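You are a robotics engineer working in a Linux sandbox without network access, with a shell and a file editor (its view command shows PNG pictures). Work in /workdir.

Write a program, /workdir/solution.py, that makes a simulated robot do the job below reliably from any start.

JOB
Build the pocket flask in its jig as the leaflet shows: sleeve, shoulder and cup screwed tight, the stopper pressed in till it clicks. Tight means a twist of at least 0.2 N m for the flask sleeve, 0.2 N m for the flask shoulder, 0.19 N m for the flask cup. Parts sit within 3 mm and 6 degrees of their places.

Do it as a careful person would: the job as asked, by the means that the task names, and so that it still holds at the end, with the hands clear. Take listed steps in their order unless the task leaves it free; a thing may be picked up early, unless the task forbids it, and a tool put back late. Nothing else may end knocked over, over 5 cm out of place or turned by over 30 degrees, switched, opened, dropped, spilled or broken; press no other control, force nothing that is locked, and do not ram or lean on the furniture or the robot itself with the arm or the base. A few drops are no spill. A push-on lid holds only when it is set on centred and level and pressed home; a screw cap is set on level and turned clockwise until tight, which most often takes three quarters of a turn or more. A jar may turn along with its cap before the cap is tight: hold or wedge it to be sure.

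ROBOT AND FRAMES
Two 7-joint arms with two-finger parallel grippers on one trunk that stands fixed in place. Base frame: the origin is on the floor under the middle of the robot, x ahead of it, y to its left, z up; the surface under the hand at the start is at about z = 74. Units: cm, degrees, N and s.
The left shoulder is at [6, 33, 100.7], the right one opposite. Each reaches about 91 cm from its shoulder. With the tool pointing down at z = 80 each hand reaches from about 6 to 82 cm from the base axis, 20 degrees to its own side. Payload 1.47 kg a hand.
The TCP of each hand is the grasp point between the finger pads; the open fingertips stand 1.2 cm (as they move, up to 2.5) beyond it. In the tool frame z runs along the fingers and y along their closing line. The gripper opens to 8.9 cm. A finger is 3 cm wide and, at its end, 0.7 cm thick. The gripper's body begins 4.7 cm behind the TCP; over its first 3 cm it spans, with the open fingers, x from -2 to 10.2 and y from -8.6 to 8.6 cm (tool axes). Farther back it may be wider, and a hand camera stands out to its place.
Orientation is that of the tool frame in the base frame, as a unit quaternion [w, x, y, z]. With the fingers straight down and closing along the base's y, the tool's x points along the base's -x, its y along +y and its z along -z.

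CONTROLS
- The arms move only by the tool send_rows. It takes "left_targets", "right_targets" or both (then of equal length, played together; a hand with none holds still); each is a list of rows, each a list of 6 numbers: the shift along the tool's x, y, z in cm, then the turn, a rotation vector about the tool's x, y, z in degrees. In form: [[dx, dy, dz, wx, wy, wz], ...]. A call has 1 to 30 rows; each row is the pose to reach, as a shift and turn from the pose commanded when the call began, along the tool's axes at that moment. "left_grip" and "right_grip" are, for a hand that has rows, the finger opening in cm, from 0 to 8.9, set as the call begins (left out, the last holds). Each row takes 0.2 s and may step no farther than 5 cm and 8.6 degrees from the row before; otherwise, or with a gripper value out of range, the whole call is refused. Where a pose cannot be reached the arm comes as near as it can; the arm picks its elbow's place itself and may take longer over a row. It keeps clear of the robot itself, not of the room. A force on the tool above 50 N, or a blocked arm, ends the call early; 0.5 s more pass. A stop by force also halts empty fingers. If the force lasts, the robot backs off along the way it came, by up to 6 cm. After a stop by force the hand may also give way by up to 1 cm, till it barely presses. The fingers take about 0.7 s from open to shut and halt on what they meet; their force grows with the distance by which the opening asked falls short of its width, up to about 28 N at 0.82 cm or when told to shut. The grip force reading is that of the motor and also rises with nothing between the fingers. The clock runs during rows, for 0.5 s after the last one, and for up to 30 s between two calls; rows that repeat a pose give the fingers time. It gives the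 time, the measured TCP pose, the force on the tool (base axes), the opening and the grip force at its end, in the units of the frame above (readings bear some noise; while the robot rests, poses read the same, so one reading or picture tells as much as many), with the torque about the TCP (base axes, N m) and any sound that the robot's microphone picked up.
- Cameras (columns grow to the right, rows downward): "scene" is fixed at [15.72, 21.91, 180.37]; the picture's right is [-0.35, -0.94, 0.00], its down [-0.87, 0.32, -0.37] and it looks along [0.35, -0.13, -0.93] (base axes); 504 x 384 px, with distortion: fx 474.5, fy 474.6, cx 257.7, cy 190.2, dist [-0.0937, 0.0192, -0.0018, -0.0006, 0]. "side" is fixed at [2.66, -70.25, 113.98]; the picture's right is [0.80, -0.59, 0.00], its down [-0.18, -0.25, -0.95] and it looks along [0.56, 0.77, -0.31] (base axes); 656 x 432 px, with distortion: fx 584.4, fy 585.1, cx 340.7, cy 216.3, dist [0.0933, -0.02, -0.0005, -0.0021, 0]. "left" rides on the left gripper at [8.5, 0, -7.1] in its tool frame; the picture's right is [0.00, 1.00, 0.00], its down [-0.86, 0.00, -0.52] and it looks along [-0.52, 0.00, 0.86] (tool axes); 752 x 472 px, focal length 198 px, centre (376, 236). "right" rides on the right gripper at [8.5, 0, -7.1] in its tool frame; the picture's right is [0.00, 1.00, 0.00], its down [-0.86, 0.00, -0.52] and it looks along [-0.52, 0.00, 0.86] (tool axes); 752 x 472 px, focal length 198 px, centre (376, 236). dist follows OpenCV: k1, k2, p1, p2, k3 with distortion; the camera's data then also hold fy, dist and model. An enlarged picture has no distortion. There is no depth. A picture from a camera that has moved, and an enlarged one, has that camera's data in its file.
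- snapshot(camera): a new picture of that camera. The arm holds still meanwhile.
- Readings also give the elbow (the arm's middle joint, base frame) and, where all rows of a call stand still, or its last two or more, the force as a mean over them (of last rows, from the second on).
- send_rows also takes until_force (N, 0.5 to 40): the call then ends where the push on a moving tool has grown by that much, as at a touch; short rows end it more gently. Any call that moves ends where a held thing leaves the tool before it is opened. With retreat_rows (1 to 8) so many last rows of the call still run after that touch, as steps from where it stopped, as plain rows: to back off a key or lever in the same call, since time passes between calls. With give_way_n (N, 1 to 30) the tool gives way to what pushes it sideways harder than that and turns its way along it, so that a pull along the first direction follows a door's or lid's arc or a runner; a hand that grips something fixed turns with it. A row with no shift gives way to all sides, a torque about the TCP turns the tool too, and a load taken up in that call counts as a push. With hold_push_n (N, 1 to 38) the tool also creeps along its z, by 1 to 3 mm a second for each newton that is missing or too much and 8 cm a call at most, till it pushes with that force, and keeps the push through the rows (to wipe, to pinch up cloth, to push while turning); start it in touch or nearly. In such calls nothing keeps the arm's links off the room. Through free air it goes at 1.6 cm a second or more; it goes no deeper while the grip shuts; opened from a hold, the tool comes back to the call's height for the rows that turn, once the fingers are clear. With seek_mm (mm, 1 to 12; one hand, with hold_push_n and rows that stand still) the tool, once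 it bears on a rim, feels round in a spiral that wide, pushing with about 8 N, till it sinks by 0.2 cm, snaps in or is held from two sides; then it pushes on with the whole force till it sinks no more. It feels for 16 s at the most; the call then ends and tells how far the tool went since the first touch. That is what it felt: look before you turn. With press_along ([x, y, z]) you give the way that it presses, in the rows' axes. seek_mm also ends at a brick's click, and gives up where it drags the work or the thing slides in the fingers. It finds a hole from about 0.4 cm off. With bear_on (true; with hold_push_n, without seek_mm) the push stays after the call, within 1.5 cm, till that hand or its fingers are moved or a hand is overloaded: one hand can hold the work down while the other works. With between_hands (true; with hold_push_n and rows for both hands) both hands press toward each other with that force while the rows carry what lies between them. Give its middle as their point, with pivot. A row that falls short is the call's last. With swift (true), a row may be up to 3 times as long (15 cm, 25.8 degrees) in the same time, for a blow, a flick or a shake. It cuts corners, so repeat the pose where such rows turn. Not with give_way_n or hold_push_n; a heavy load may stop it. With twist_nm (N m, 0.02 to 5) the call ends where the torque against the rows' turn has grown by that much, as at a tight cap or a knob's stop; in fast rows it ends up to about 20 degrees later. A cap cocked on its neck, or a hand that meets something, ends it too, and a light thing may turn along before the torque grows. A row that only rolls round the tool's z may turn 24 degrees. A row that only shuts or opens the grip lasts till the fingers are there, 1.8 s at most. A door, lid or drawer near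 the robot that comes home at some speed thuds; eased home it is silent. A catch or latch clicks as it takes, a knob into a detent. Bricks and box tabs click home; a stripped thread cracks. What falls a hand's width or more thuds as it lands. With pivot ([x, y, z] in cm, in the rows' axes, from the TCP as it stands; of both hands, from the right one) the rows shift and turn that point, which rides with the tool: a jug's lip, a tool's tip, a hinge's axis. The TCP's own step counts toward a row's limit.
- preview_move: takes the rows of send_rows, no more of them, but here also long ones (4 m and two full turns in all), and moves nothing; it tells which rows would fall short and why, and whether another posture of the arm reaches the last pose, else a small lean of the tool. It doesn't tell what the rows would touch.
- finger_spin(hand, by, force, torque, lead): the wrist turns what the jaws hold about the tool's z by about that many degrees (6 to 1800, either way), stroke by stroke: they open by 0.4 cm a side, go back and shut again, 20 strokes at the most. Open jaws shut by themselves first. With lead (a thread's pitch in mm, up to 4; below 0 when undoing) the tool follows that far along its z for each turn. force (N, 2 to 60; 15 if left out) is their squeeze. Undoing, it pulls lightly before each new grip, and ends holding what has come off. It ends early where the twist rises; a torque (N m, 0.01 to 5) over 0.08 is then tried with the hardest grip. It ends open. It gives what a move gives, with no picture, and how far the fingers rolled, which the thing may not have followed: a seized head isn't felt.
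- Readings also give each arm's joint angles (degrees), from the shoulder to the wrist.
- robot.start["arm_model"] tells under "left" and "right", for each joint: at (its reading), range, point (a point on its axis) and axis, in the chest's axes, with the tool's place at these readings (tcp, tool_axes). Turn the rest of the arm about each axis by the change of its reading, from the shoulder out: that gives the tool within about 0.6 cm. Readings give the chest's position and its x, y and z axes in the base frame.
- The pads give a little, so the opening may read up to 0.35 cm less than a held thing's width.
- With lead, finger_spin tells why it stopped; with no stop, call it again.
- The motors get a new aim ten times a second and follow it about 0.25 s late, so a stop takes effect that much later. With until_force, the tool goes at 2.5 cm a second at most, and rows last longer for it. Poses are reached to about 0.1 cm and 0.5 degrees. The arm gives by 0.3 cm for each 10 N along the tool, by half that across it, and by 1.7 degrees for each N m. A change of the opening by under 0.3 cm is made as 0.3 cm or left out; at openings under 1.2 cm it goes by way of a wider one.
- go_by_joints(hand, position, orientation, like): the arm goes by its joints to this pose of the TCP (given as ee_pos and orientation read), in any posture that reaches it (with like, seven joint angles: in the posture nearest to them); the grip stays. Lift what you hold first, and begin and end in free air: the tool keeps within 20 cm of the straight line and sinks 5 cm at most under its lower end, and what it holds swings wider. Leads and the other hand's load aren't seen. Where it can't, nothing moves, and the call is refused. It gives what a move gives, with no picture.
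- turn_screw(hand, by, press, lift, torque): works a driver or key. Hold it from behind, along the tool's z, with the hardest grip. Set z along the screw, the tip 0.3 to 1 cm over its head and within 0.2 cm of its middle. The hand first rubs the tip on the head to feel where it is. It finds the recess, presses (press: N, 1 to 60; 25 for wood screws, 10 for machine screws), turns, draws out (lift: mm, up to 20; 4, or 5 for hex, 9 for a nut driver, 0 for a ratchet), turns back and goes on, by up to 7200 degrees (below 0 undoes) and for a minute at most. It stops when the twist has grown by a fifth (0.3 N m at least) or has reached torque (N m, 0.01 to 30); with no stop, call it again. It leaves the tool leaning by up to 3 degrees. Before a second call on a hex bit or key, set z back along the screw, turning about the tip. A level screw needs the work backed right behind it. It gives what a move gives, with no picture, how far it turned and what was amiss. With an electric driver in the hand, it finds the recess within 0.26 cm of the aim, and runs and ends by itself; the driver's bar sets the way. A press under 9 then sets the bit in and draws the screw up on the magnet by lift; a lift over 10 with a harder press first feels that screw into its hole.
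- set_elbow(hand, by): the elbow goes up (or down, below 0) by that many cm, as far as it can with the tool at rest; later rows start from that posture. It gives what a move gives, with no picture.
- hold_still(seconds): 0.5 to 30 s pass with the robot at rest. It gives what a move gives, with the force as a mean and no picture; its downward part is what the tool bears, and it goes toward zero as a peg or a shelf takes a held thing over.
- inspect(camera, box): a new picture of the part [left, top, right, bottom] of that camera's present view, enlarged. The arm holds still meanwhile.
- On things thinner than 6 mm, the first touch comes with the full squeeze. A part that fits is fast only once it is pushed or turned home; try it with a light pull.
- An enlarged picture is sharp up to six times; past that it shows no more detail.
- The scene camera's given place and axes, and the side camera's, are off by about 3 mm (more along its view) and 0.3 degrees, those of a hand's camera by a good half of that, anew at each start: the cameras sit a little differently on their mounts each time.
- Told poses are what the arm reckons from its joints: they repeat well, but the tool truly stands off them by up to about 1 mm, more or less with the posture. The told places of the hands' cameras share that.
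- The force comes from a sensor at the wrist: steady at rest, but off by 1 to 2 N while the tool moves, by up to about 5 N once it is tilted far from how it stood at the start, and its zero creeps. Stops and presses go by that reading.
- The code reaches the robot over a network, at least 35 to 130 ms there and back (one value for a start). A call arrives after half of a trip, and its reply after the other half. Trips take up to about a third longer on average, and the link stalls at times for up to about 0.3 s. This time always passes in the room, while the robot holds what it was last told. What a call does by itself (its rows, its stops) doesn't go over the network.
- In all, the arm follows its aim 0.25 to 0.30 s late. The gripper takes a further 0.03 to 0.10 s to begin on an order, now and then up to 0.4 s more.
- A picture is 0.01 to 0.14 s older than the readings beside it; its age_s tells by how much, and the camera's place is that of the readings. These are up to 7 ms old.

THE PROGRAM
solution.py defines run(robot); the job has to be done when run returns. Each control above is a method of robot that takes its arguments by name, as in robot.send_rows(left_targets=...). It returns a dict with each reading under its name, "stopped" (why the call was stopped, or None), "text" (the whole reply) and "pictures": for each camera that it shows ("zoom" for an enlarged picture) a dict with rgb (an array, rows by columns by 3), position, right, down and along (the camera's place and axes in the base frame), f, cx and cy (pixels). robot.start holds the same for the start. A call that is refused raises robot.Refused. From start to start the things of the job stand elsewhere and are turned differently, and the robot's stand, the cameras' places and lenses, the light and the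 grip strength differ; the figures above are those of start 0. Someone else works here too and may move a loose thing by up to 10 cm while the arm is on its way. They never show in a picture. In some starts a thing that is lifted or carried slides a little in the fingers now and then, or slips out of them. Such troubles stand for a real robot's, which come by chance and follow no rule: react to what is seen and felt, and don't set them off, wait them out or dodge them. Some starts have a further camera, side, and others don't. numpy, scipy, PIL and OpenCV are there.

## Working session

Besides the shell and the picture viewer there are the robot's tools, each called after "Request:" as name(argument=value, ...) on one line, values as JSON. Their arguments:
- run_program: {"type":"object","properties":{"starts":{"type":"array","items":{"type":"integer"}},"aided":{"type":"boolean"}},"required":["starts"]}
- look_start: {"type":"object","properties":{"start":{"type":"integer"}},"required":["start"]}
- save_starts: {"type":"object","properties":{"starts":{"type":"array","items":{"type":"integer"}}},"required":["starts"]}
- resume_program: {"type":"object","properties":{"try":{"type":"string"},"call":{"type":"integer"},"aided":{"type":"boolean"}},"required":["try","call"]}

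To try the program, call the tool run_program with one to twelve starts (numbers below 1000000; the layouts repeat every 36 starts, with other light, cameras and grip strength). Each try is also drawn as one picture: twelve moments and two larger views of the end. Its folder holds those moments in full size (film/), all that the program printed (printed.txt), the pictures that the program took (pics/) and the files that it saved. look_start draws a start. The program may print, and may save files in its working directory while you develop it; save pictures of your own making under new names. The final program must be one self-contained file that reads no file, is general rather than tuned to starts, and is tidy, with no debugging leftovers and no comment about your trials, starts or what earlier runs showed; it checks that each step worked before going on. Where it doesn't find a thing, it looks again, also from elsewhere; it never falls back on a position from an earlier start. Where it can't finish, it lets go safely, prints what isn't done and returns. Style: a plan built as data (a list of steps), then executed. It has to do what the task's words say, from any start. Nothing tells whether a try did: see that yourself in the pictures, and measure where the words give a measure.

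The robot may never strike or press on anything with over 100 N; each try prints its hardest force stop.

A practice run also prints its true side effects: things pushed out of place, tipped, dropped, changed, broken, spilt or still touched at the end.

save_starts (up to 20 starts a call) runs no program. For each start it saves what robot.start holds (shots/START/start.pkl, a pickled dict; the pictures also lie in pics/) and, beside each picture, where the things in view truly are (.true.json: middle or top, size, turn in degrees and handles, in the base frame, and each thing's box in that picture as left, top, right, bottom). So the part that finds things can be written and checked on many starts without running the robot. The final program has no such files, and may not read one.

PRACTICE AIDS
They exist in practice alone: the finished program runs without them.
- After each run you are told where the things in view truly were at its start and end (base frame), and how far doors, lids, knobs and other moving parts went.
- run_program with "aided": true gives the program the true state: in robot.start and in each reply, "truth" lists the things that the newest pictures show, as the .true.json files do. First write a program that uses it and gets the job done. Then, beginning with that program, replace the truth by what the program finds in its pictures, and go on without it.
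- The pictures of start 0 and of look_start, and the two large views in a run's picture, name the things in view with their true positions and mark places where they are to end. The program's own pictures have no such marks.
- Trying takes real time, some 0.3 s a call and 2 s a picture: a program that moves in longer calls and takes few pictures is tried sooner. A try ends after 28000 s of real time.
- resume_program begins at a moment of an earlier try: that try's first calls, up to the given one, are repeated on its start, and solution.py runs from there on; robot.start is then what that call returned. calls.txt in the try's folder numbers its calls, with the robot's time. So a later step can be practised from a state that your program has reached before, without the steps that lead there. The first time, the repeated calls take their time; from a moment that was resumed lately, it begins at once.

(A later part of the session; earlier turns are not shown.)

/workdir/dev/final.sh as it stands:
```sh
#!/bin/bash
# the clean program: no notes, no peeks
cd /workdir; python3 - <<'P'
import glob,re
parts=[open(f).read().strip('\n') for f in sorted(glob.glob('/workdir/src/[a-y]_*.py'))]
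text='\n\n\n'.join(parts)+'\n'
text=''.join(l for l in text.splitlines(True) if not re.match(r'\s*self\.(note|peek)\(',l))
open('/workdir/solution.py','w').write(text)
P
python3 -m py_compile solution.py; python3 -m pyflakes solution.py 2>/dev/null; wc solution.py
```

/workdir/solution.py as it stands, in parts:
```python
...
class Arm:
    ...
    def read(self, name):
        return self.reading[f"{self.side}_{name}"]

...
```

```bash
cd /workdir && cat src/c_fit.py src/d_bench.py
```

```text
# ---------------------------------------------------------------- measuring in a picture

CAMERA_AT = np.array([8.5, 0.0, -7.1])
CAMERA_AXES = np.array([[0, 1, 0], [-0.8562, 0, -0.5166], [-0.5166, 0, 0.8562]])
FOCAL, MIDDLE = 198.3, np.array([376.0, 236.0])


def tip_reach(opening):
    """How far the fingertips stand beyond the TCP."""
    return float(np.interp(opening, [2, 3, 4, 5, 6, 7, 8, 8.9], [2.54, 2.52, 2.44, 2.32, 2.15, 1.93, 1.63, 1.26]))


def hand_boxes(opening):
    """The gripper as boxes (low corner, high corner) in the tool frame, without the camera."""
    y, tip = opening / 2, tip_reach(opening)
    finger = [((-1.5, y, tip - 4.2), (1.5, y + 0.7, tip)),
              ((-0.7, y, tip - 4.2), (0.7, y + 1.45, tip - 1.0)),
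              ((-1.5, y, -4.7), (1.5, y + 2.2, tip - 3.9)),
              ((-0.8, y, tip - 6.5), (0.8, y + 3.6, tip - 5.0)),
              ((-0.8, y, -9.0), (0.8, 5.7 + opening / 2.9, tip - 6.2))]
    other = [((a[0], -b[1], a[2]), (b[0], -a[1], b[2])) for a, b in finger]
    body = [((-2.1, -5.1, -7.7), (2.1, 5.1, -4.7)), ((-2.9, -5.1, -11.0), (2.9, 5.1, -7.7)),
            ((-5.8, -1.8, -11.7), (0, 1.8, -7.9))]
    return np.array(finger + other + body, float)


def sample(image, uv, outside=0):
    uv = np.asarray(uv, np.float32)
    return cv2.remap(image, uv[..., 0], uv[..., 1], cv2.INTER_LINEAR, borderValue=outside)


class Picture:
    """A picture from a hand's camera, with the pose of that hand."""

    def __init__(self, shot, tcp, opening, mount=CAMERA_AT):
        axes = np.array([shot["right"], shot["down"], shot["along"]], float)
        self.axes = Rotation.from_matrix(axes).as_matrix()
        self.tool = Pose(np.array(tcp, float), self.axes.T @ CAMERA_AXES)
        self.eye = self.tool(mount)
        self.rgb, self.f, self.middle = shot["rgb"], shot["f"], np.array([shot["cx"], shot["cy"]])
        self.opening = opening
        self._slopes = {}

    def project(self, points):
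        local = (points - self.eye) @ self.axes.T
        return self.middle + self.f * local[..., :2] / np.maximum(local[..., 2:], 0.1)

    def shows(self, points):
        """Which points lie within the frame and not behind the hand."""
        uv = self.project(points)
        inside = ((uv > 4) & (uv < np.array(self.rgb.shape[1::-1]) - 5)).all(-1)
        ray = self.tool.inverse(points) - CAMERA_AT
        ray = np.where(np.abs(ray) < 1e-6, 1e-6, ray)
        for low, high in hand_boxes(self.opening):
            a, b = (low - 0.1 - CAMERA_AT) / ray, (high + 0.1 - CAMERA_AT) / ray
            inside &= np.minimum(a, b).max(-1) > np.minimum(np.maximum(a, b).min(-1), 1)
        return inside

    def slopes(self, blur):
        """Colour gradients along columns and rows, on a scale that favours neither dark nor light."""
        level = np.log(cv2.GaussianBlur(self.rgb.astype(np.float32), (0, 0), blur) + 25)
        return [cv2.Sobel(level, cv2.CV_32F, dx, 1 - dx, scale=blur / 8) for dx in (1, 0)]

    def edge_strength(self, uv, normals, blur):
        """The gradient across edges with these normals, less what runs along them."""
        if blur not in self._slopes:
            self._slopes[blur] = self.slopes(blur)
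        gx, gy = (sample(g, uv) for g in self._slopes[blur])
        nx, ny = normals[..., :1], normals[..., 1:]
        across, along = np.linalg.norm(gx * nx + gy * ny, axis=-1), np.linalg.norm(gx * ny - gy * nx, axis=-1)
        return np.maximum(across - 1.5 * along, 0)

    def outline(self, shape, pose, others=(), gap=0.15):
        """The shape's edge points that show (in its frame), with their normals in the picture."""
        points, ways = shape.edges(pose.inverse(self.eye), gap)
        shown = self.shows(pose(points))
        for other, place in others:
            shown &= ~other.hides(place.inverse(pose(points)), place.inverse(self.eye))
        points, ways = points[shown], ways[shown]
        along = unit(self.project(pose(points + 0.01 * ways)) - self.project(pose(points)))
        return points, along[:, ::-1] * [1, -1]


@dataclass
class Fit:
    pose: Pose
    match: float            # share of the expected edges that were found in their place
    expected: int = 0       # how many points of edges that were


def search(picture, shape, pose, shifts, turns=((0, 0, 0),), step=0.1, others=()):
    """The best of these shifts and turns (about the shape's middle) of a pose, and its score."""
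    middle = shape.middle(pose)
    blur = max(1.0, round(step * picture.f / np.linalg.norm(middle - picture.eye)) / 2)
    best, best_score = pose, 0.0
    for vector in turns:
        turned = pose.turned(vector, middle)
        points, normals = picture.outline(shape, turned, others, gap=0.3)
        if len(points) < 12:
            continue
        strength = picture.edge_strength(picture.project(turned(points) + shifts[:, None]), normals, blur)
        scores = (strength / (strength + 0.04)).mean(1)
        if scores.max() > best_score:
            best, best_score = turned.shifted(shifts[scores.argmax()]), float(scores.max())
    return best, best_score


def best_of(picture, shape, poses, *more, **options):
    """The same search from several poses."""
    return max((search(picture, shape, pose, *more, **options) for pose in poses), key=lambda found: found[1])


def refine(pictures, shape, pose, slides, pivots=(), others=(), reach=0.14):
    """Draws a pose onto the edges. Slides and pivots are the ways it may move, each as long as its doubt."""
    slides, pivots = np.reshape(slides, (-1, 3)), np.reshape(pivots, (-1, 3))
    if not shape.lines:
        pivots = pivots - np.outer(pivots @ unit(pose.axis), unit(pose.axis))    # a turn about its axis does not show
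    middle = shape.middle(pose)

    def moved(x):
        return pose.turned(x[len(slides):] @ pivots, middle).shifted(x[:len(slides)] @ slides)

    def misses(x):
        at = moved(x)
        return np.concatenate([((picture.project(at(points)) - uv) * normals).sum(1) * scale
                               for picture, points, uv, normals, scale in found])

    x = np.zeros(len(slides) + len(pivots))
    for width in (reach, 0.09, 0.06, 0.05):
        found, expected = [], 0
        for picture in pictures:
            points, normals = picture.outline(shape, moved(x), others)
            if len(points) < 12:
                continue
            scale = np.linalg.norm(middle - picture.eye) / picture.f
            offsets = span(max(width / scale, 2.0) + 0.5, 0.5)
            uv = picture.project(moved(x)(points))
            strength = picture.edge_strength(uv[:, None] + offsets[:, None] * normals[:, None], normals[:, None], 1.0)
            before, here, after = strength[:, :-2], strength[:, 1:-1], strength[:, 2:]
            peaks = (here >= before) & (here > after) & (here > 0.008)
            rank = peaks * here / (here + 0.02) / (1 + (offsets[1:-1] * scale / width * 1.5) ** 2)
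            rows = np.flatnonzero(peaks.any(1))
            k = rank[rows].argmax(1)
            a, b, c = before[rows, k], here[rows, k], after[rows, k]
            offset = offsets[k + 1] + 0.25 * (a - c) / (a - 2 * b + c)
            found.append((picture, points[rows], uv[rows] + offset[:, None] * normals[rows], normals[rows], scale))
            expected += len(points)
        if sum(len(entry[1]) for entry in found) < 12:
            return Fit(pose, 0.0)
        noise = width / 4
        x = least_squares(lambda x: np.r_[misses(x) / noise, x], x, loss="cauchy").x
    return Fit(moved(x), float((np.abs(misses(x)) < 0.03).sum() / expected), expected)


def find_askew(picture, shape, pose, others=()):
    """Fits a shape that is near a pose, but may lean or stand higher or lower."""
    leans = np.concatenate([lean * compass(count) for lean, count in ((0, 1), (8, 8), (16, 8), (24, 12), (34, 16), (44, 16))])
    guess, _ = search(picture, shape, pose, grid((X, 1.5, 0.15), (Y, 1.5, 0.15), (Z, 0.8, 0.2)), leans, 0.17, others)
    return refine([picture], shape, guess, [X, Y, Z], [5 * X, 5 * Y, 3 * Z], others)


def find_hanging(picture, shape, home, others):
    """Fits a ring that has caught on the neck it belongs on: the more it leans, the farther it has slid to that side."""
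    poses = [home.turned(tilt * np.cross(Z, way), shape.middle(home)).shifted(min(0.018 * tilt, 0.68) * way + 0.22 * Z)
             for tilt in range(8, 53, 6) for way in compass(8 + tilt // 2)]
    guess, _ = best_of(picture, shape, poses, grid((X, 0.24, 0.08), (Y, 0.24, 0.08), (Z, 0.1, 0.1)), step=0.08, others=others)
    return refine([picture], shape, guess, [0.3 * X, 0.3 * Y, 0.2 * Z], [5 * X, 5 * Y], others)


def find_facing(picture, shape, pose, others=()):
    """Turns the pose of the foot or the ring about its axis until its hexagon or its loop fits."""
    key, reach, give = (FOOT_HEXAGON, 30, 0.1) if shape is FOOT else (RING_LOOP, 180, 0.02)
    guess, _ = search(picture, key, pose, grid((Z, 0.15, 0.05)), span(reach, 1)[:, None] * pose.axis, 0.05, others)
    return Pose(pose.p, refine([picture], key, guess, give * np.eye(3), [3 * pose.axis], others, reach=0.08).pose.R)


def find_lying(picture, shape, pose, either_way, others=()):
    """Fits a long shape that lies near a pose, perhaps with one end propped up."""
    side = unit(np.cross(pose.axis, Z))
    level = resting(shape, shape.spot(pose), heading(pose.axis), 90)
    starts = [way.turned(pitch * side, shape.middle(level)).shifted(np.radians(abs(pitch)) * shape.height / 2 * Z)
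              for way in [level, shape.flipped(level)][:1 + either_way] for pitch in (0, 5, -5)]
    guess, _ = best_of(picture, shape, starts, grid((level.axis, 3, 0.2), (side, 1.4, 0.14)), grid((Z, 12, 3)), 0.2, others)
    guess, _ = search(picture, shape, guess, grid((level.axis, 0.3, 0.1), (side, 0.2, 0.05)), grid((Z, 2, 1)), 0.1, others)
    return refine([picture], shape, guess, [X, Y, 0.03 * Z], [3 * Z, 0.3 * side], others)


def find_fallen(picture, shape, spot, others=()):
    """Fits a short shape that rests near a spot in any way: upright, leaning, on its side or on its head."""
    def roughly(model, tilt, step):
        headings = np.linspace(0, 360, 1 + round(23 * np.sin(np.radians(tilt))), endpoint=False)
        starts = [resting(shape, spot, toward, tilt) for toward in headings]
        return best_of(picture, model, starts, grid((X, 2.2, 0.2), (Y, 2.2, 0.2)), step=step, others=others)[0]

    def closely(pose):
        nearer = unit(picture.eye - spot)
        guess, _ = search(picture, shape.all_round, pose, grid((X, 0.3, 0.1), (Y, 0.3, 0.1), (nearer, 0.5, 0.5)) + 0.3 * nearer,
                          grid((pose.R[:, 0], 5, 5), (pose.R[:, 1], 5, 5)), others=others)
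        return refine([picture], shape.all_round, guess, [X, Y, Z], [5 * X, 5 * Y, 5 * Z], others)

    def merit(fit):
        return fit.expected * (fit.match - 0.4)

    if shape is SPRING:     # its bright coils fit any outline, so only their run is judged
        fits = [Fit(*search(picture, COILS, roughly(COILS, tilt, 0.02), grid((X, 0.3, 0.05), (Y, 0.3, 0.05)),
                            grid((Z, 9, 3)), 0.02, others)) for tilt in (0, 90)]
        return max((Fit(fit.pose, fit.match * (1.35 if lies(fit.pose) else 1.14)) for fit in fits), key=lambda fit: fit.match)
    fit = max((closely(roughly(shape.all_round, tilt, 0.2)) for tilt in (0, 14, 28, 45, 70, 90, 108, 135, 152, 166, 180)), key=merit)
    fit = max(fit, closely(shape.flipped(fit.pose)), key=merit)
    tilt = angle_between(fit.pose.axis, Z)
    aloft = shape.middle(fit.pose)[2] - shape.middle(resting(shape, spot, 0, tilt))[2]
    for even in (0, shape.lying, 180):
        if abs(tilt - even) < 4 and aloft < 0.45:
            pose = resting(shape, shape.spot(fit.pose), heading(fit.pose.axis), even)
            guess, _ = search(picture, shape.all_round, pose, grid((X, 0.5, 0.05), (Y, 0.5, 0.05)), others=others)
            fit = replace(fit, pose=refine([picture], shape.all_round, guess, [X, Y], [3 * Z], others).pose)
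    return Fit(fit.pose, fit.match * (fit.expected > 100 and -0.6 < aloft < 1.3))


def grid(*ways):
    """All sums of steps along the given (direction, reach, step)."""
    return np.array([sum(steps) for steps in product(*[np.outer(span(r, s), way) for way, r, s in ways])])


# ---------------------------------------------------------------- room for the hand

LEAFLET_SLOPE, LEAFLET_HEIGHT = np.radians(58), 27.0
PLATE = 0.8                 # the thickness of the plates under the jig and the stands
CELL = 0.2                  # the bench is mapped in cells of this size, as far as the arms reach
CELLS = np.stack(np.meshgrid(np.arange(22, 98, CELL), np.arange(-62, 74, CELL), BENCH, indexing="ij"), -1)[:, :, 0]


def box_points(low, high, gap):
    """Points along the twelve edges of a box."""
    points = []
    for corner in product(*zip(low, high)):
        for k in np.flatnonzero(corner == low):
            count = int((high[k] - low[k]) / gap) + 2
            points.append(corner + np.outer(np.linspace(0, high[k] - low[k], count), np.eye(3)[k]))
    return np.concatenate(points)


@cache
def hand_balls(opening):
    """The hand, its camera and the wrist as rows of x, y, z and radius in the tool frame."""
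    boxes = list(hand_boxes(opening)) + [np.array([(6.9, -1.3, -9.5), (10.2, 1.3, -6.4)])]
    edges = np.concatenate([box_points(low, high, 0.8 if high[2] > 0 else 3.0) for low, high in boxes])
    edges = np.unique(edges.round(2), axis=0)
    round_ones = [(6.5, 0, -9.8, 0.9), (4.5, 0, -11.3, 0.9), (0, 0, -15, 5), (0, 0, -20, 5.5), (0, 0, -24.7, 7.5)]
    return np.r_[np.c_[edges, np.zeros(len(edges))], round_ones]


def load_balls(shape, grasp):
    """A held part, in the same form."""
    heights = np.linspace(0, shape.height, int(shape.height / 3) + 2)
    points = grasp([shape.radius * outward + z * Z for outward in compass(12) for z in heights])
    return np.c_[points, np.zeros(len(points))]


@dataclass
class Bench:
    """What is known to stand where."""
    things: dict = field(default_factory=dict)      # shape: pose
    wall: float = np.inf    # y of the wall on the left
    rack: float = -np.inf   # y at which the tall things on the right begin
    leaflet: float = np.inf     # x of the leaflet's foot
    front: float = -np.inf      # x of the bench's front edge
    flat: np.ndarray = None     # over CELLS: how far it is to the plates and to other low things
    shunned: tuple = ()     # stances from which taking a part went wrong

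    @property
    def middle(self):
        return self.things[JIG].p[1] if JIG in self.things else 0.0

    @property
    def stack(self):
        """The jig and what stands on it."""
        return [shape for shape in self.things if self.on_jig(shape)]

    @property
    def top(self):
        return max(shape.top(self.things[shape]) for shape in self.stack)

    def on_jig(self, shape):
        return {shape, JIG} <= self.things.keys() and np.linalg.norm((self.things[shape].p - self.things[JIG].p)[:2]) < 3.5

    def having(self, things):
        """The bench as it would be with these things at these poses."""
        return replace(self, things={**self.things, **things})

    def without(self, part):
        return replace(self, things={shape: pose for shape, pose in self.things.items() if shape is not part})

    def stands(self, part):
        return part in self.things and self.things[part].axis[2] > 0.7

    def near(self, point, without):
        """The parts that could hide what is at this point."""
        return [(shape, pose) for shape, pose in self.things.items() if shape in PARTS and shape is not without
                and shape.distance(pose.inverse(point)) < 8]

    def within(self, arm, stance):
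        """Whether the hand stays on its own side of the bench, so that the other arm is out of its way."""
        return (arm.sign * (stance.pose([[0, 0, 0], [0, 0, -17]])[:, 1] - self.middle)).min() > -9

    def from_plates(self, points):
        return sample(self.flat, (points[..., 1::-1] - CELLS[0, 0, 1::-1]) / CELL) if self.flat is not None else np.inf

    def room(self, poses, balls, skip=(), doubt=0.0):
        """For each tool pose, the least distance of the balls from all things but those to skip.

        With doubt, the loose things count as if they might have been moved that far."""
        points = np.array([pose(balls[:, :3]) for pose in poses])
        x, y, z = points[..., 0], points[..., 1], points[..., 2] - BENCH
        behind, radii = balls[:, 2] < -3, balls[:, 3]     # only the fingers may touch the bench
        gaps = [self.wall - 1 - y, np.maximum(y - self.rack, z - 21),
                np.maximum((self.leaflet - x) * np.sin(LEAFLET_SLOPE) + z * np.cos(LEAFLET_SLOPE), z - LEAFLET_HEIGHT),
                np.where(behind, 2 * (z - np.minimum(radii, 4.5) - 0.3) + radii, np.inf),
                np.maximum(self.from_plates(points), np.where(behind, 2 * (z - 2 * PLATE), 6 * (z - PLATE)))]
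        for shape, pose in self.things.items():
            if shape not in skip:
                gap = shape.distance(pose.inverse(points))
                if doubt and shape in PARTS and not self.on_jig(shape):
                    gap = np.maximum(gap - doubt, points[..., 2] - shape.top(pose))
                gaps.append(gap)
        return (np.min(gaps, axis=0) - radii).min(1)
```

```bash
cd /workdir && cat src/e_survey.py src/f_arm.py
```

```text
# ---------------------------------------------------------------- finding the things on the bench

LAYER = 0.4                 # the room over the bench is mapped in layers this far apart
ON_BOSS = 1.95              # how high the carrying ring lies on its boss
BORDER = 40                 # cells added round a layer, so that it can be shifted
MAT_BLUE_TO_RED = 1.45
GUESSES = 5                 # so many places are looked at for a part before the bench is surveyed anew


def shows_mat(rgb):
    """Which pixels show the green mat."""
    red, green, blue = cv2.split(cv2.GaussianBlur(rgb.astype(np.float32), (0, 0), 1))
    return green - np.maximum(red, blue) > 0.1 * (green + 15)


def balanced(rgb):
    """The picture without the cast of the light, which the mat tells."""
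    mat = rgb[shows_mat(rgb)] + 1.0
    cast = np.median(mat[:, 2] / mat[:, 0]) / MAT_BLUE_TO_RED if len(mat) else 1.0
    return (rgb * cast ** np.array([0.5, 0, -0.5])).astype(np.float32)


def likeness(rgb, colour):
    """How well each pixel agrees with a colour, from 0 to 1; its tint counts more than its brightness."""
    tint = np.log(np.array(colour, np.float32) + 12)
    off = np.log(rgb + 12) - tint
    brighter = off.mean(-1)
    return np.exp(-off.var(-1) / (0.07 + 0.2 * tint.std()) ** 2 - (brighter / 0.9) ** 2)


def edge_field(picture):
    """Edges as vectors along the bench, with their angle doubled so that both sides of an edge agree."""
    field = sum(slope * complex(*axis[:2]) for slope, axis in zip(picture.slopes(0.8), picture.axes))
    field = (field ** 2).sum(-1)
    field /= np.abs(field) + 0.05 ** 2
    return np.dstack([field.real, field.imag]).astype(np.float32)


class Overview:
    """Pictures from above, laid over each other at each height: only what truly lies at that height agrees."""

    def __init__(self, pictures):
        self.pictures = pictures
        rows, columns = np.indices(pictures[0].rgb.shape[:2])
        rays = unit(np.dstack([columns - MIDDLE[0], rows - MIDDLE[1], np.full(rows.shape, FOCAL)]))
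        free = pictures[0].shows(pictures[0].eye + 40 * rays @ pictures[0].axes)
        self.weight = (ndimage.binary_erosion(free, iterations=4) * rays[..., 2] ** 3).astype(np.float32)
        self._seen, self._layers = {}, {}

    def flattened(self, images, height):
        """One image for each picture, each as it lies on the cells at this height over the bench."""
        corners = np.float32([(0, 0), (99, 0), (99, 99), (0, 99)])
        for picture, image in zip(self.pictures, images):
            uv = picture.project(CELLS[0, 0] + np.c_[corners[:, ::-1] * CELL, [height] * 4])
            yield cv2.warpPerspective(image, cv2.getPerspectiveTransform(np.float32(uv), corners), CELLS.shape[1::-1])

    def layer(self, colour, k):
        """How well the k-th layer agrees with a colour, or with None its edges, in per cent."""
        if colour not in self._seen:
            self._seen = {key: seen for key, seen in self._seen.items() if key is None}     # one colour at a time
            self._seen[colour] = [np.atleast_3d(likeness(balanced(picture.rgb), colour) if colour else edge_field(picture))
                                  * self.weight[..., None] for picture in self.pictures]
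        if (colour, k) not in self._layers:
            weight = sum(self.flattened([self.weight] * len(self.pictures), k * LAYER)) + 0.1
            layer = np.atleast_3d(sum(self.flattened(self._seen[colour], k * LAYER))) / weight[..., None]
            layer = np.pad(np.int8(np.round(100 * layer)), [(BORDER, BORDER)] * 2 + [(0, 0)])
            self._layers[colour, k] = layer.transpose(2, 0, 1).copy()
        return self._layers[colour, k]

    def agreement(self, colour, points, factors):
        """For each cell, the mean over the points if they are placed there."""
        rows, columns = CELLS.shape[:2]
        total = np.zeros((rows, columns), np.float32)
        for (i, j, k), factor in zip(np.round(points / [CELL, CELL, LAYER]).astype(int) + [BORDER, BORDER, 0], factors):
            for plane, share in zip(self.layer(colour, k), factor):
                total += np.float32(share) * plane[i:i + rows, j:j + columns]
        return total / 100 / max(len(points), 1)

    def score(self, shape, pose):
        """For each cell, how well the pictures show the shape there; the pose is counted from the cell."""
        eye = pose.inverse(500 * Z)
        lowest = shape.top(pose) - 1 if shape.long and not lies(pose) else -1   # steep walls mirror the mat
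        points, ways = shape.edges(eye, gap=0.4)
        points, ways, skin = pose(points), ways @ pose.R.T, pose(shape.skin(eye))
        level, skin = (np.abs(ways[:, 2]) < 0.7) & (points[:, 2] > lowest), skin[skin[:, 2] > lowest]
        doubled = 2 * np.arctan2(ways[level, 1], ways[level, 0])
        edges = self.agreement(None, points[level], -np.c_[np.cos(doubled), np.sin(doubled)])
        return np.maximum(edges, 0) * self.agreement(shape.colour, skin, np.ones((len(skin), 1)))

    @cached_property
    def covered(self):
        """The cells at which no picture shows the bare green mat."""
        mats = (shows_mat(balanced(picture.rgb)) * np.sign(self.weight) for picture in self.pictures)
        return ~patches(np.any([mat > 0.5 for mat in self.flattened(mats, 0)], axis=0), 1)


def patches(mask, size):
    """What is left of a mask over the cells where a square of this size fits in."""
    return cv2.morphologyEx(mask.astype(np.uint8), cv2.MORPH_OPEN, np.ones([int(size / CELL) | 1] * 2, np.uint8)) > 0


def distance_to(mask):
    return (CELL * ndimage.distance_transform_edt(~mask)).astype(np.float32)


def footprint(shape, pose):
    """For each cell, its distance from the shape as seen from above."""
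    return shape.distance(pose.inverse(CELLS + (shape.middle(pose)[2] - BENCH) * Z))


def resting_poses(shape, any_way):
    """The ways in which a shape may rest, counted from the point under its middle; the odd ones only with any_way."""
    ways = [(yaw, 0) for yaw in range(0, {RING: 360, JIG: 60}.get(shape, 1), 10)]
    if any_way and shape.under:
        ways += [(0, 180)]
    if shape.long or (any_way and shape is not RING):
        ways += [(yaw, shape.lying) for yaw in range(0, 180 if shape is SLEEVE else 360, 5 if shape.long else 15)]
    return [resting(shape, np.zeros(3), *way) for way in ways]


class Candidates:
    """For each cell, the pose in which a shape is best seen there, and its score."""

    def __init__(self, overview, shape, plates, any_way):
        self.shape, self.poses = shape, []
        self.scores, self.choice = np.zeros(plates.shape, np.float32), np.zeros(plates.shape, np.uint8)
        clear = distance_to(plates) > 1     # a plate's edge looks like a short part on its side
        for pose in resting_poses(shape, any_way):
            if shape in FIXTURES:
                places = [(0, plates)]
            elif pose.axis[2] > 0.7:
                places = [(0, ~plates), (ON_BOSS if shape is RING else PLATE, 0.7 * plates)]
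            else:
                places = [(0, ~plates if shape.long else 0.7 * clear)]
            for height, chance in places:
                self.poses.append(pose.shifted(height * Z))
                scores = overview.score(shape if pose.axis[2] > 0.7 else shape.all_round, self.poses[-1]) * chance
                self.choice[scores > self.scores] = len(self.poses) - 1
                self.scores = np.maximum(self.scores, scores)

    def best(self):
        cell = np.unravel_index(self.scores.argmax(), self.scores.shape)
        return self.poses[self.choice[cell]].shifted(CELLS[cell])

    def rule_out(self, shape, pose):
        """No two things stand in one place, but for the ring on its boss."""
        if {shape, self.shape} != {RING, BOSS}:
            self.scores[footprint(shape, pose) < self.shape.radius / 2] = 0


def read_bench(pictures, known, wanted):
    """Finds the things that are not known and the bounds of the bench.

    The wanted part may lie in any way; there is one bench for each of its likeliest places."""
    overview, things = Overview(pictures), dict(known)
    x, y, covered = CELLS[..., 0], CELLS[..., 1], overview.covered
    solid = patches(covered, 6.4)
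    plates = ndimage.binary_fill_holes(~solid) & solid
    beyond = solid & ~plates    # what is not mat and reaches out of the map
    if JIG not in things:
        jig = Candidates(overview, JIG, plates, False)
        if jig.scores.max() < 0.15:
            raise Trouble("the jig does not show")
        things[JIG] = jig.best()
    ahead, left = (CELLS - things[JIG].p).transpose(2, 0, 1)[:2]
    bench = Bench(wall=y[patches(~covered, 4)].max(initial=things[JIG].p[1]),
                  rack=y[beyond & (left < -35) & (np.abs(ahead) < 18)].max(initial=-np.inf),
                  leaflet=x[beyond & (ahead > 12) & (np.abs(left) < 25)].min(initial=np.inf),
                  front=x[beyond & (ahead < -12) & (np.abs(left) < 35)].max(initial=-np.inf))
    free = (distance_to(beyond) > 1.5) & (x < bench.leaflet + 10) & (y > bench.rack)
    searches = {shape: Candidates(overview, shape, plates, shape is wanted) for shape in FIXTURES + PARTS if shape not in things}
    sought, benches = searches[wanted], []
    for candidates in searches.values():
        candidates.scores *= free & (y < bench.wall + 0.5 - candidates.shape.radius)
        for shape, pose in things.items():
            candidates.rule_out(shape, pose)
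    while searches:
        surest = searches.pop(max(searches, key=lambda shape: searches[shape].scores.max()))
        if surest.scores.max() > 0.08:
            things[surest.shape] = surest.best()
            for candidates in {sought, *searches.values()} - {surest}:
                candidates.rule_out(surest.shape, things[surest.shape])
    unexplained = covered & (x > bench.front + 0.4)
    for shape, pose in things.items():
        if shape in PARTS and shape is not wanted:
            unexplained &= footprint(shape, pose) > 0.8
    blobs = ndimage.uniform_filter(np.float32(unexplained & ~solid), int(1.5 * wanted.radius / CELL))
    sought.scores += 0.1 * free * blobs ** 2    # on its head it may show another colour
    for _ in range(GUESSES):
        things[wanted] = sought.best()
        apart = footprint(wanted, things[wanted])
        low = plates | patches(unexplained & (apart > 0.8), 1.4)
        benches.append(replace(bench, things=dict(things), flat=distance_to(low)))
        sought.scores[apart < 2] = 0
    return benches


# ---------------------------------------------------------------- the arms

UPPER_ARM, FOREARM, WRIST_OFFSET, TOOL_LENGTH = 29.77, 35.12, 7.6, 24.7
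STRETCH = 64.3              # the wrist's farthest distance from the shoulder
ELBOW_UP = [0, -15, 0, 120, 0, 75, -90]     # a posture of the joints that is far from all their stops


class Chain:
    """An arm's joints, to foresee where its elbow goes."""

    def __init__(self, model, chest):
        self.at, self.range = np.array(model["at"]), np.array(model["range"])
        self.points, self.axes = np.array(model["point"]) + chest, unit(np.array(model["axis"]))
        self.tool = Pose(np.array(model["tcp"]) + chest, Rotation.from_matrix(np.transpose(model["tool_axes"])).as_matrix())

    def forward(self, joints):
        """The tool's pose, the joints' places and the Jacobian, in which a radian counts as 20 cm."""
        link, points, axes = Pose(np.zeros(3)), [], []
        for point, axis, angle in zip(self.points, self.axes, joints - self.at):
            points.append(link(point))
            axes.append(link.R @ axis)
            link = link @ Pose(np.zeros(3)).turned(axis * angle, point)
        tool, points, axes = link @ self.tool, np.array(points), np.array(axes)
        return tool, points, np.c_[np.cross(axes, tool.p - points), 20 * axes].T

    def track(self, joints, pose):
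        """The joints after they have followed the tool to a pose nearby with the least motion."""
        for _ in range(20):
            tool, _, jacobian = self.forward(joints)
            miss = np.r_[pose.p - tool.p, 20 * cv2.Rodrigues(pose.R @ tool.R.T)[0].ravel()]
            if np.linalg.norm(miss) < 0.02:
                break
            step = np.degrees(jacobian.T @ np.linalg.solve(jacobian @ jacobian.T + np.eye(6), miss))
            joints = joints + step / max(1, np.abs(step).max() / 6)
        return joints

    def swings(self, joints):
        """Other postures for the same tool pose, with the elbow swung to either side."""
        tool, _, jacobian = self.forward(joints)
        for sign in (1, -1):
            swung, way = joints, sign * np.linalg.svd(jacobian)[2][-1]
            for _ in range(7):
                swung = self.track(swung + 14 * way, tool)
                free = np.linalg.svd(self.forward(swung)[2])[2][-1]
                way = free * np.sign(free @ way)
                yield swung


class Arm:
    def __init__(self, robot, side):
        self.robot, self.side = robot, side
        self.sign = 1 if side == "left" else -1
        self.chain = Chain(robot.start["arm_model"][side], robot.start["chest position"])
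        self.shoulder = self.chain.points[0]
        self.outermost = abs(self.shoulder[1]) + 2 if side == "left" else np.inf    # for elbow and wrist
        self.mount, self.axis = CAMERA_AT, None     # the camera in the tool frame; the jig as this arm finds it
        self.reading, self.heard = robot.start, ""
        self.aim = self.pose        # the pose last commanded, from which rows are counted

    def read(self, name):
        return self.reading[f"{self.side}_{name}"]

    @property
    def pose(self):
        w, x, y, z = self.read("orientation")
        return Pose(np.array(self.read("ee_pos")), Rotation.from_quat([x, y, z, w]).as_matrix())

    @property
    def opening(self):
        return self.read("gripper_width")

    @property
    def force(self):
        return np.array(self.reading.get(self.side + "_mean force", self.read("force")))

    @property
    def stance(self):
        """The commanded pose, with its yaw counted as the last joint stands."""
        yaw = heading(self.aim.R[:, 1]) - 90
        tilt = np.degrees(np.arctan2(self.aim.R[2, 0], -self.aim.R[2, 2]))
        middle = heading(self.aim.p - self.shoulder) + 180 + self.sign * self.read("joint angles")[6]
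        return Stance(self.aim.p, middle + wrap(yaw - middle), tilt)

    def unwound(self, stance):
        """The same stance with the yaw that the last joint reaches without passing its stop."""
        middle = heading(stance.p - self.shoulder) + 180
        return Stance(stance.p, middle + wrap(stance.yaw - middle), stance.tilt)

    def posture(self, pose):
        """With the elbow up: the wrist as seen from the shoulder, and the way of the forearm."""
        knuckle = forearm = pose.p - TOOL_LENGTH * pose.axis - self.shoulder
        for _ in range(3):
            wrist = knuckle - WRIST_OFFSET * unit(forearm - (forearm @ pose.axis) * pose.axis)
            length, way = np.linalg.norm(wrist), unit(wrist)
            cosine = (FOREARM ** 2 + length ** 2 - UPPER_ARM ** 2) / (2 * FOREARM * length)
            bend = np.arccos(np.clip(cosine, -1, 1)) + np.radians(12.4)
            forearm = way * np.cos(bend) - unit(Z - way[2] * way) * np.sin(bend)
        return wrist, forearm

    def strain(self, stance):
        """How near the arm comes to a limit of its joints: 0 at ease, 1 or more where it cannot stand so."""
        wrist, forearm = self.posture(stance.pose)
        local = stance.pose.R.T @ forearm
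        level_twist = wrap(stance.yaw - heading(stance.p - self.shoulder) - 180)
        twist = level_twist + wrap(heading(local) - level_twist)
        length = np.linalg.norm(wrist)
        return max(0, 1 + (length - STRETCH) / 2.5, 1 + (23 - length) / 5,
                   1 + (max(abs(twist), abs(level_twist)) - 160) / 30, 1 + (abs(twist - level_twist) - 75) / 30,
                   1 + (20 - angle_between(local, Z)) / 15,
                   1 + (self.sign * (wrist + self.shoulder)[1] - self.outermost - 1.5) / 4)

    def drawn_in(self, stance, limit):
        """The stance, brought toward the shoulder if the wrist would be farther away than the limit."""
        wrist, _ = self.posture(stance.pose)
        excess = np.hypot(*wrist[:2]) - np.sqrt(max(limit ** 2 - wrist[2] ** 2, 0))
        return stance.shifted(-max(excess, 0) * unit(wrist * [1, 1, 0]))

    def ask(self, control, **arguments):
        try:
            reply = getattr(self.robot, control)(**arguments)
        except self.robot.Refused as refusal:
            raise Trouble(str(refusal)) from None
        self.heard += str(reply.get("heard") or "")
        return reply

    def call(self, control, **arguments):
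        """Runs a control that leaves the tool at rest."""
        self.reading = self.ask(control, hand=self.side, **arguments)
        self.aim = self.pose

    def take_posture(self, joints, pose=None):
        """Sets the arm to the posture nearest to these joint angles, with the tool at this pose or where it is."""
        pose = pose or self.pose
        x, y, z, w = Rotation.from_matrix(pose.R).as_quat().tolist()
        with suppress(Trouble):
            self.call("go_by_joints", position=pose.p.tolist(), orientation=[w, x, y, z], like=joints)

    def send(self, poses, grip=None, **options):
        """Plays poses as rows; returns why the call was stopped, if it was."""
        steps = [self.aim.inverse @ pose for pose in poses]
        options[self.side + "_targets"] = [
            np.r_[step.p, Rotation.from_matrix(step.R).as_rotvec(degrees=True)].tolist() for step in steps]
        if grip is not None:
            options[self.side + "_grip"] = float(np.clip(grip, 0, 8.9))
        self.reading = self.ask("send_rows", **options)
        stopped = self.reading["stopped"]
        self.aim, now = poses[-1], self.pose
        astray = stopped or "hold_push_n" in options or np.linalg.norm(now.p - self.aim.p) > 0.3
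        trust = 1.0 if astray else 0.25 if np.linalg.norm(self.force) < 3 else 0.0
        twist = Rotation.from_matrix(now.R @ self.aim.R.T).as_rotvec(degrees=True)
        self.aim = Pose(self.aim.p + trust * (now.p - self.aim.p), turn(trust * twist) @ self.aim.R)
        return stopped

    def line(self, *stops, step=3.6, start=None):
        """Stances in even steps through the stops, from the start or from where the tool stands."""
        stances = [start or self.stance]
        for stop in stops:
            last = np.r_[stances[-1].p, stances[-1].yaw, stances[-1].tilt]
            way = np.r_[stop.p, stop.yaw, stop.tilt] - last
            count = int(np.ceil(max(np.linalg.norm(way[:3]) / step, np.linalg.norm(way[3:]) / 7.5)))
            stances += [Stance(s[:3], *s[3:]) for s in last + np.outer(np.arange(1, count + 1), way) / max(count, 1)]
        return stances[1:] or stances

    def unease(self, joints, poses):
        """Along a way from this posture: 1 or more with the elbow far out, a joint near its stop or two joints in line."""
        worst = []
        for pose in poses:
            joints = self.chain.track(joints, pose)
            elbow, wrist = self.chain.forward(joints)[1][3:5] - self.shoulder
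            aside = abs(unit(np.cross(wrist, Z)) @ elbow)
            margin = np.minimum(joints - self.chain.range[:, 0], self.chain.range[:, 1] - joints).min()
            outward = self.sign * (elbow + self.shoulder)[1] - self.outermost
            worst.append(max(aside / 12, 1 + outward / 3, 1 + (8 - margin) / 30, 1 + (12 - abs(joints[5])) / 20,
                             1 + (35 - np.hypot(joints[1], abs(joints[2]) - 90)) / 30))
        return np.array(worst)

    def ease_elbow(self, poses):
        """Swings the elbow if the way ahead calls for it; tells how many of the poses are then safe to play."""
        joints = np.array(self.read("joint angles"))
        unease = self.unease(joints, poses)
        if unease.max() > 1:
            ways = [(self.unease(swung, [self.aim] + poses), swung) for swung in self.chain.swings(joints)]
            eased, swung = min(ways, key=lambda way: np.maximum(way[0], 0.7).mean() + 3 * max(way[0][:6].max(), 1))
            if np.maximum(eased, 1).mean() < np.maximum(unease, 1).mean() - 0.002 or eased.max() < 1:
                self.take_posture(swung.tolist())
                unease = self.unease(np.array(self.read("joint angles")), poses)
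        return max(3, int(np.argmax(np.r_[unease > max(1, unease[0]), True])))

    def follow(self, stances, grip=None, ease=False, **options):
        """Goes through the stances and comes to rest."""
        poses = [stance.pose for stance in stances]
        while poses:
            count = self.ease_elbow(poses[:28]) if ease else 28
            now, poses = poses[:count], poses[count:]
            stopped = self.send(now + now[-1:] * 2, grip, **options)
            if stopped:
                raise Trouble(stopped)

    def move(self, *stops, step=3.6):
        """Goes straight through stances nearby, turning the short way round."""
        yaw = self.stance.yaw
        self.follow(self.line(*(replace(stop, yaw=yaw + wrap(stop.yaw - yaw)) for stop in stops), step=step))

    def feel(self, goal, force=3.0, step=0.25):
        """Goes slowly to the goal, allowing for how the tool stands off its aim; tells whether it touched."""
        way = goal - self.pose.p
        count = int(np.clip(np.ceil(np.linalg.norm(way) / step), 1, 28))
        poses = [self.aim.shifted(way * (k + 1) / count) for k in range(count)]
        return bool(self.send(poses + poses[-1:] * 2, until_force=force))

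    def bear(self, force, rows, **options):
        """Presses straight down and then rests where that has brought the tool."""
        if not self.send([self.aim] * rows, hold_push_n=force, press_along=(self.aim.R.T @ -Z).tolist(), **options):
            self.take_posture(self.read("joint angles"))

    def grip(self, opening):
        self.send([self.aim] * 4, opening)

    def look(self, point=None, radius=None):
        """A picture from the hand's camera: all it sees, or enlarged round a ball at this point."""
        if point is None:
            shot = self.ask("snapshot", camera=self.side)["pictures"][self.side]
        else:
            local = CAMERA_AXES @ (self.pose.inverse(point) - CAMERA_AT)
            stretch = np.linalg.norm(local) / local[2]
            half = np.clip(FOCAL * radius * stretch / local[2], 40, 235) * MIDDLE / MIDDLE[1]
            middle = np.clip(MIDDLE + FOCAL * local[:2] / local[2], half, 2 * MIDDLE - half)
            box = [int(v) for v in np.r_[middle - half, middle + half]]
            shot = self.ask("inspect", camera=self.side, box=box)["pictures"]["zoom"]
        return Picture(shot, self.pose.p, self.opening, self.mount)
```

```bash
cd /workdir && cat src/g_ways.py; dev/final.sh; grep -nE "note|peek|truth|pickle|log\(" solution.py; python3 - <<'P'
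import ast,builtins
src=open('/workdir/solution.py').read(); t=ast.parse(src)
# unused locals
for f in ast.walk(t):
    if isinstance(f,ast.FunctionDef):
        st={n.id for n in ast.walk(f) if isinstance(n,ast.Name) and isinstance(n.ctx,ast.Store)}|{a.arg for a in f.args.args}
        ld={n.id for n in ast.walk(f) if isinstance(n,ast.Name) and isinstance(n.ctx,ast.Load)}
        u=st-ld-{'_','self'}
        if u: print(f.name,u)
names=[n.name for n in ast.walk(t) if isinstance(n,(ast.FunctionDef,ast.ClassDef))]+[x.id for n in t.body if isinstance(n,ast.Assign) for tg in n.targets for x in ast.walk(tg) if isinstance(x,ast.Name)]
import re
for n in set(names):
    if len(re.findall(r'\b'+n+r'\b',src))<2: print('unused',n)
print(max(map(len,src.splitlines())))
P
```

```text
# ---------------------------------------------------------------- choosing how to take and set a part

SIGHT = 5.5                 # how far the hand stands aside so that its camera sees what is under it
NEVER = 100.0               # the cost of a stance that cannot be taken


@cache
def fallen_hold(part, lean):
    """Where the fingertips go on a short part that is to be rolled over, as (ahead, up), and how well they hold there.

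    Their pads have to bear on its widest band while their corners keep off the bench, before and after."""
    across, _, along = turn(-lean * Y).T * [[1], [1], [-1]]
    tips = grid((X, 2, 0.05), (Z, 5, 0.05))
    widest = [z for r, z in part.section if r > part.radius - 0.05]
    beyond = tips[:, None] - np.outer(np.linspace(min(widest), max(widest), 9), Z)
    inside = np.min([beyond @ along, 2.5 - beyond @ along, 1.5 - np.abs(beyond @ across)], axis=0)
    corners = tips + np.array([1.5 * across, -1.5 * across])[:, None]
    off_end = corners[..., 2] if abs(lean) < 90 else part.height - corners[..., 2]
    off_side = part.radius - np.sign(lean) * corners[..., 0] + 2 * (part.flat and abs(lean) > 90)
    hold = np.sqrt(np.clip(inside / 0.8, 0, 1)).mean(1) * (np.minimum(off_end, off_side).min(0) > 0.15)
    return tips[hold.argmax(), ::2], hold.max()


@dataclass(eq=False)
class Step:
    part: Shape
    mark: Shape             # what it is centred on
    seat: float             # height of its underside over the bench when it is home
    hold: float             # height on it at which the fingers take it
    twist: float = 0.0      # it is screwed on this tight
    pressed: bool = False   # it is pressed in till it clicks
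    early: float = 0.0      # it is let go, or meets its thread, this far above its seat
    soft: bool = False      # it squashes in the grip and slides out at a touch
    wall: float = 0.0       # it is taken by its wall, so that it stays round; the fingers then stand this far apart
    slack: float = 1.0      # how many times the usual doubt there is in its place as a picture gives it
    way_round: float = None  # heading of its x axis, where that matters
    sure: tuple = (-22, 30)  # the leans of the hand with which it is seen and held well enough to be fitted
    fallen: bool = False    # it is short and has to be rolled over

    @property
    def width(self):
        return self.wall or 2 * self.part.radius

    @property
    def offset(self):
        """How far the middle between the fingers lies from the part's axis."""
        return self.part.radius - self.width / 2

    @property
    def squeeze(self):
        """How much narrower than its width the fingers are set."""
        return 1.4 if self.soft else 0.9

    def as_found(self, pose):
        """The pose to go by for a part found on the jig: a hard one rights itself in the grip."""
        return pose if self.soft else Pose(pose.p, upright(pose))

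    def stance(self, pose, yaw, lean):
        """Where the hand stands to hold the part at this pose; lean is its tilt when the part is upright."""
        toward_camera = turn(yaw * Z) @ -X
        stance = Stance(np.zeros(3), yaw, wrap(lean + np.degrees(np.arctan2(-pose.axis @ toward_camera, pose.axis[2]))))
        if self.part.long:
            ahead, height, beyond = 0.0, self.hold, 0.8
        elif self.fallen:
            (ahead, height), beyond = fallen_hold(self.part, round(lean))[0], 0.0
        else:
            slope = np.sin(np.radians(lean))    # a low part goes near the pads' lower corner
            ahead, height, beyond = 2.1 * slope * (self.part.height < 2), self.hold + 1.25 * abs(slope), 0.0
        tips = pose([0, 0, height]) + ahead * np.cross(pose.axis, stance.pose.R[:, 1])
        return stance.shifted(tips + stance.pose.R @ [0, self.offset, beyond - tip_reach(self.width)])

    def leans(self, pose):
        """The leans with which the part may be taken from this pose."""
        if pose.axis[2] > 0.7:
            return [0, 8, -8, 15, -15, 22, -22, 30]
        if self.part.long:
            return [sign * lean for sign in (1, -1) for lean in range(45, 121, 10)]
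        if lies(pose):
            return [-89, -75, -62, -41, -34, 48, 55, 62, 75, 89]
        return [180, 165, 155, 147, 140, -135, -125, -116]


@dataclass
class Way:
    """One way to carry a part from where it is to a goal."""
    cost: float
    step: Step = None
    arm: Arm = None
    lean: float = 0.0
    pick_yaw: float = 0.0
    put_yaw: float = 0.0
    goal: Pose = None


def yaws_for(pose, lean, level=0.7):
    """The yaws at which the fingers close across the part's axis; all, if that stands at least so level."""
    return np.array([heading(pose.axis) + 180 * (lean > 0)]) if abs(pose.axis[2]) < level else np.arange(0, 360, 10.0)


def aside(stance, shift=SIGHT):
    """The stance, moved so that the camera is nearer to being over where the fingers were."""
    return stance.shifted(turn(stance.yaw * Z) @ X * shift)


def stance_costs(bench, arm, stances, opening, skip, lift):
    """What it costs to work at each of these stances and to rise from it by lift."""
    strain = np.array([max(arm.strain(Stance(stance.p + rise * Z, stance.yaw, share * stance.tilt))
                           for rise, share in [(0, 1), (lift, 1)] + [(lift, 0.5)] * int(abs(stance.tilt) > 45))
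                       if bench.within(arm, stance) and -70 < stance.tilt < 86 else 1 for stance in stances])
    costs, able = np.full(len(stances), NEVER), [stances[k] for k in np.flatnonzero(strain < 1)]
    if able:
        room = bench.room([stance.pose for stance in able], hand_balls(opening), skip)
        failures = np.array([sum(np.linalg.norm(stance.p - other.p) < 2 and abs(wrap(stance.yaw - other.yaw, 180)) < 25
                                 for other in bench.shunned) for stance in able])
        costs[strain < 1] = 6 * np.maximum(1.3 - room, 0) ** 2 + 2 * failures + NEVER * (room < 0.05)
    return costs + 2 * strain ** 2


def pick_costs(bench, arm, step, pose, lean):
    """The yaws at which the part may be taken from this pose, and what each costs."""
    yaws = yaws_for(pose, lean)
    picks = [step.stance(pose, yaw, lean) for yaw in yaws]
    costs = stance_costs(bench, arm, picks, step.width + 1.6, bench.stack if bench.on_jig(step.part) else [step.part], 5)
    costs += [8 * abs(pick.pose.R[:, 1] @ pose.axis) + 0.01 * np.linalg.norm(pose.p - arm.shoulder) for pick in picks]
    if step.fallen:
        costs += np.interp(fallen_hold(step.part, lean)[1], [0.1, 0.2, 0.6], [20, 2, 0])
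    if step.way_round is not None:
        costs += NEVER * (np.abs(wrap(yaws - heading(pose.R[:, 0]), 180)) > 35)
    return yaws, costs


def choose_way(bench, arms, step, goals, skip=(), lift=5.0, sure=(-180, 180)):
    """The best way to bring the part to one of the goals; it costs NEVER if there is none."""
    pose, best = bench.things[step.part], Way(NEVER)
    rate = 0.08 if bench.stands(step.part) else 0.02    # the cost of a degree of tilt
    for arm, lean in product(arms, step.leans(pose)):
        yaws, first = pick_costs(bench, arm, step, pose, lean)
        first += [rate * abs(step.stance(pose, yaw, lean).tilt) + 5 * (not sure[0] <= lean <= sure[1]) for yaw in yaws]
        ends = [(yaw, goal) for goal in goals for yaw in yaws_for(goal, lean, level=0.99)]
        if first.min() >= best.cost or not ends:
            continue
        puts = [step.stance(goal, yaw, lean) for yaw, goal in ends]
        second = stance_costs(bench, arm, puts, step.width + 1, [step.part, *skip], lift) + [rate * abs(put.tilt) for put in puts]
        turned = wrap(np.array([put.yaw for put in puts]) - yaws[:, None])
        costs = first[:, None] + second + 0.002 * np.abs(turned)
        if step.way_round is not None:
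            costs += NEVER * (np.abs(wrap(turned + heading(pose.R[:, 0]) - step.way_round)) > 5)
        i, j = np.unravel_index(costs.argmin(), costs.shape)
        if costs[i, j] < best.cost:
            best = Way(costs[i, j], step, arm, lean, yaws[i], *ends[j])
    return best


def way_home(bench, arms, step):
    goal = Pose(bench.things[JIG]([0, 0, step.seat]))
    return choose_way(bench, arms, step, [goal], bench.stack, bench.top + 1.7 - goal.p[2], step.sure)


def easiest(bench, arms, stances, opening, skip=(), extra=0.0):
    """The cost, the arm and the stance that are the least trouble."""
    costs = np.array([stance_costs(bench, arm, stances, opening, skip, 0) + extra for arm in arms])
    i, j = np.unravel_index(costs.argmin(), costs.shape)
    return costs[i, j], arms[i], stances[j]


def easiest_view(bench, arms, point, side=None):
    """The same for a look at a point from above, with the camera toward the given side of it."""
    views = list(product(range(0, 360, 15), (0, -15, -30, 20), (7, 11), (0, SIGHT, -SIGHT)))
    extra = np.array([abs(tilt) / 15 + (above - 7) / 4 + abs(shift) / 3
                      + (side is not None and (wrap(yaw + 180 - heading(side)) / 20) ** 2)
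                      for yaw, tilt, above, shift in views])
    stances = [aside(Stance(point + above * Z, yaw, tilt), shift) for yaw, tilt, above, shift in views]
    return easiest(bench, arms, stances, 8.9, extra=np.minimum(extra, NEVER / 2))


def free_spots(bench, arms, part, here, radius, count=5):
    """A few bare places near here, within easy reach, where a part may be put that takes up this radius."""
    jig = bench.things[JIG].p
    places = jig + grid((X, 19, 2), (Y, 42, 2))
    free = np.min([shape.distance(pose.inverse(places + Z)) for shape, pose in bench.things.items() if shape is not part]
                  + [bench.from_plates(places[None])[0], np.linalg.norm(places - jig, axis=1) - 11,
                     bench.wall - 10 - places[:, 1], places[:, 0] - bench.front], axis=0)
    reach = np.min([np.linalg.norm((places - arm.shoulder)[:, :2], axis=1) for arm in arms], axis=0)
    cost = (np.maximum(radius + 3 - free, 0) + 0.03 * np.linalg.norm(places - here, axis=1)
            + 0.3 * np.maximum(np.abs(reach - 50) - 7, 0) + NEVER * (free < radius + 0.7))
    spots = []
    for k in np.argsort(cost):
        if len(spots) < count and all(np.linalg.norm(places[k] - spot) > 7 for spot in spots):
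            spots.append(places[k])
    return spots


def way_to_right(bench, arms, step):
    """A way to stand a part up on the bench, or to let it go so that it topples upright, else to bring it nearer to that."""
    part, pose, best = step.part, bench.things[step.part], Way(NEVER)
    # each stage: what is added to the cost, the part's tilt, the height it is let go at, the leans it is taken with next
    if part.long:
        stages = [(0, 0, 0, ()), (3, 90, 0, (55,))]
    elif lies(pose):
        stages = [(0, 0, 0, ()), (1.5, 24, 0, ()), (12, part.lying, 0, (75,))]
    elif part.flat:
        stages = [(0, 67, 1.0, ()), (1, 67, 2.0, ()), (2, 67, 2.9, ()), (12, 180, 0, (140,))]
    else:
        stages = [(0, part.lying, 0, (75,)), (12, 180, 0, (147, -125))]
    for extra, tilt, height, leans in stages:
        if best.cost < extra + 2:
            break
        goals = []
        for spot in free_spots(bench, arms, part, part.spot(pose), np.hypot(part.radius, part.height / 2 * bool(tilt)), 12):
            arm = min(arms, key=lambda arm: np.linalg.norm(arm.shoulder - spot))
            for swing in [55] if part.long or tilt % 180 == 0 else range(0, 360, 15):
                goal = resting(part, spot + height * Z, heading(spot - arm.shoulder) - swing * arm.sign, tilt)
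                if min([pick_costs(bench, arm, step, goal, lean)[1].min() for lean in leans], default=0) < 4:
                    goals.append(goal)
        for hold in part.height * np.array([0.5, 0.2, 0.8]) if part.long and tilt else [step.hold]:
            way = choose_way(bench, arms, replace(step, hold=hold), goals)
            best = min(best, replace(way, cost=way.cost + extra + 0.1 * abs(hold - part.height / 2)), key=lambda way: way.cost)
    return best


def spots_beside(bench, arms, part, margin=0.0):
    """Poses on the bench to which a part that stands may be moved."""
    pose = bench.things[part]
    return [Pose(spot, upright(pose)) for spot in free_spots(bench, arms, part, pose.p, part.radius + margin)]


def way_in_time(bench, arms, step, before):
    """The way home as it will be once the steps before are done, or a way to move the part now if that is easier."""
    later = bench.having({done.part: Pose(bench.things[JIG]([0, 0, done.seat])) for done in before})
    home = replace(way_home(later, arms, step), arm=None)
    if home.cost < 4:
        return home
    goals = [goal for goal in spots_beside(bench, arms, step.part)
             if way_home(later.having({step.part: goal}), arms, step).cost < 4]
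    way = choose_way(bench, arms, replace(step, hold=0.3) if step.part is SPRING else step, goals)
    return way if way.cost + 2 < home.cost else home


def in_the_way(bench, part, steps, plan_way):
    """The step of the neighbour without which plan_way(bench) would be much easier, or None."""
    middle = part.middle(bench.things[part])
    costs = [(plan_way(bench.without(step.part)).cost, step) for step in steps
             if step.part is not part and bench.stands(step.part)
             and step.part.distance(bench.things[step.part].inverse(middle)) < 10]
    cost, step = min(costs, key=lambda entry: entry[0], default=(NEVER, None))
    return step if cost + 4 < plan_way(bench).cost else None


def way_back(bench, arm, step, pose):
    """A way to set a part that is held at this pose down on the bench, upright, lying or on its head as it is."""
    part, now, ways = step.part, arm.stance, []
    lean = now.tilt - step.stance(pose, now.yaw, 0).tilt
    for spot in free_spots(bench, [arm], part, pose.p, np.hypot(part.radius, part.height / 2 * lies(pose))):
        goal = resting(part, spot, heading(pose.axis), part.lying if lies(pose) else 180 * (pose.axis[2] < 0))
        cost, _, stance = easiest(bench, [arm], [step.stance(goal, yaw, lean) for yaw in yaws_for(goal, lean)], step.width + 1.2)
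        ways.append(Way(cost, step, arm, lean, now.yaw, stance.yaw, goal))
    return min(ways, key=lambda way: way.cost)


 1900 12084 97486 solution.py
377:        level = np.log(cv2.GaussianBlur(self.rgb.astype(np.float32), (0, 0), blur) + 25)
669:    tint = np.log(np.array(colour, np.float32) + 12)
670:    off = np.log(rgb + 12) - tint
1788:        """Makes sure by eye that the part is home; if not, notes where on the jig it lies."""
unused __matmul__
unused __call__
137
```

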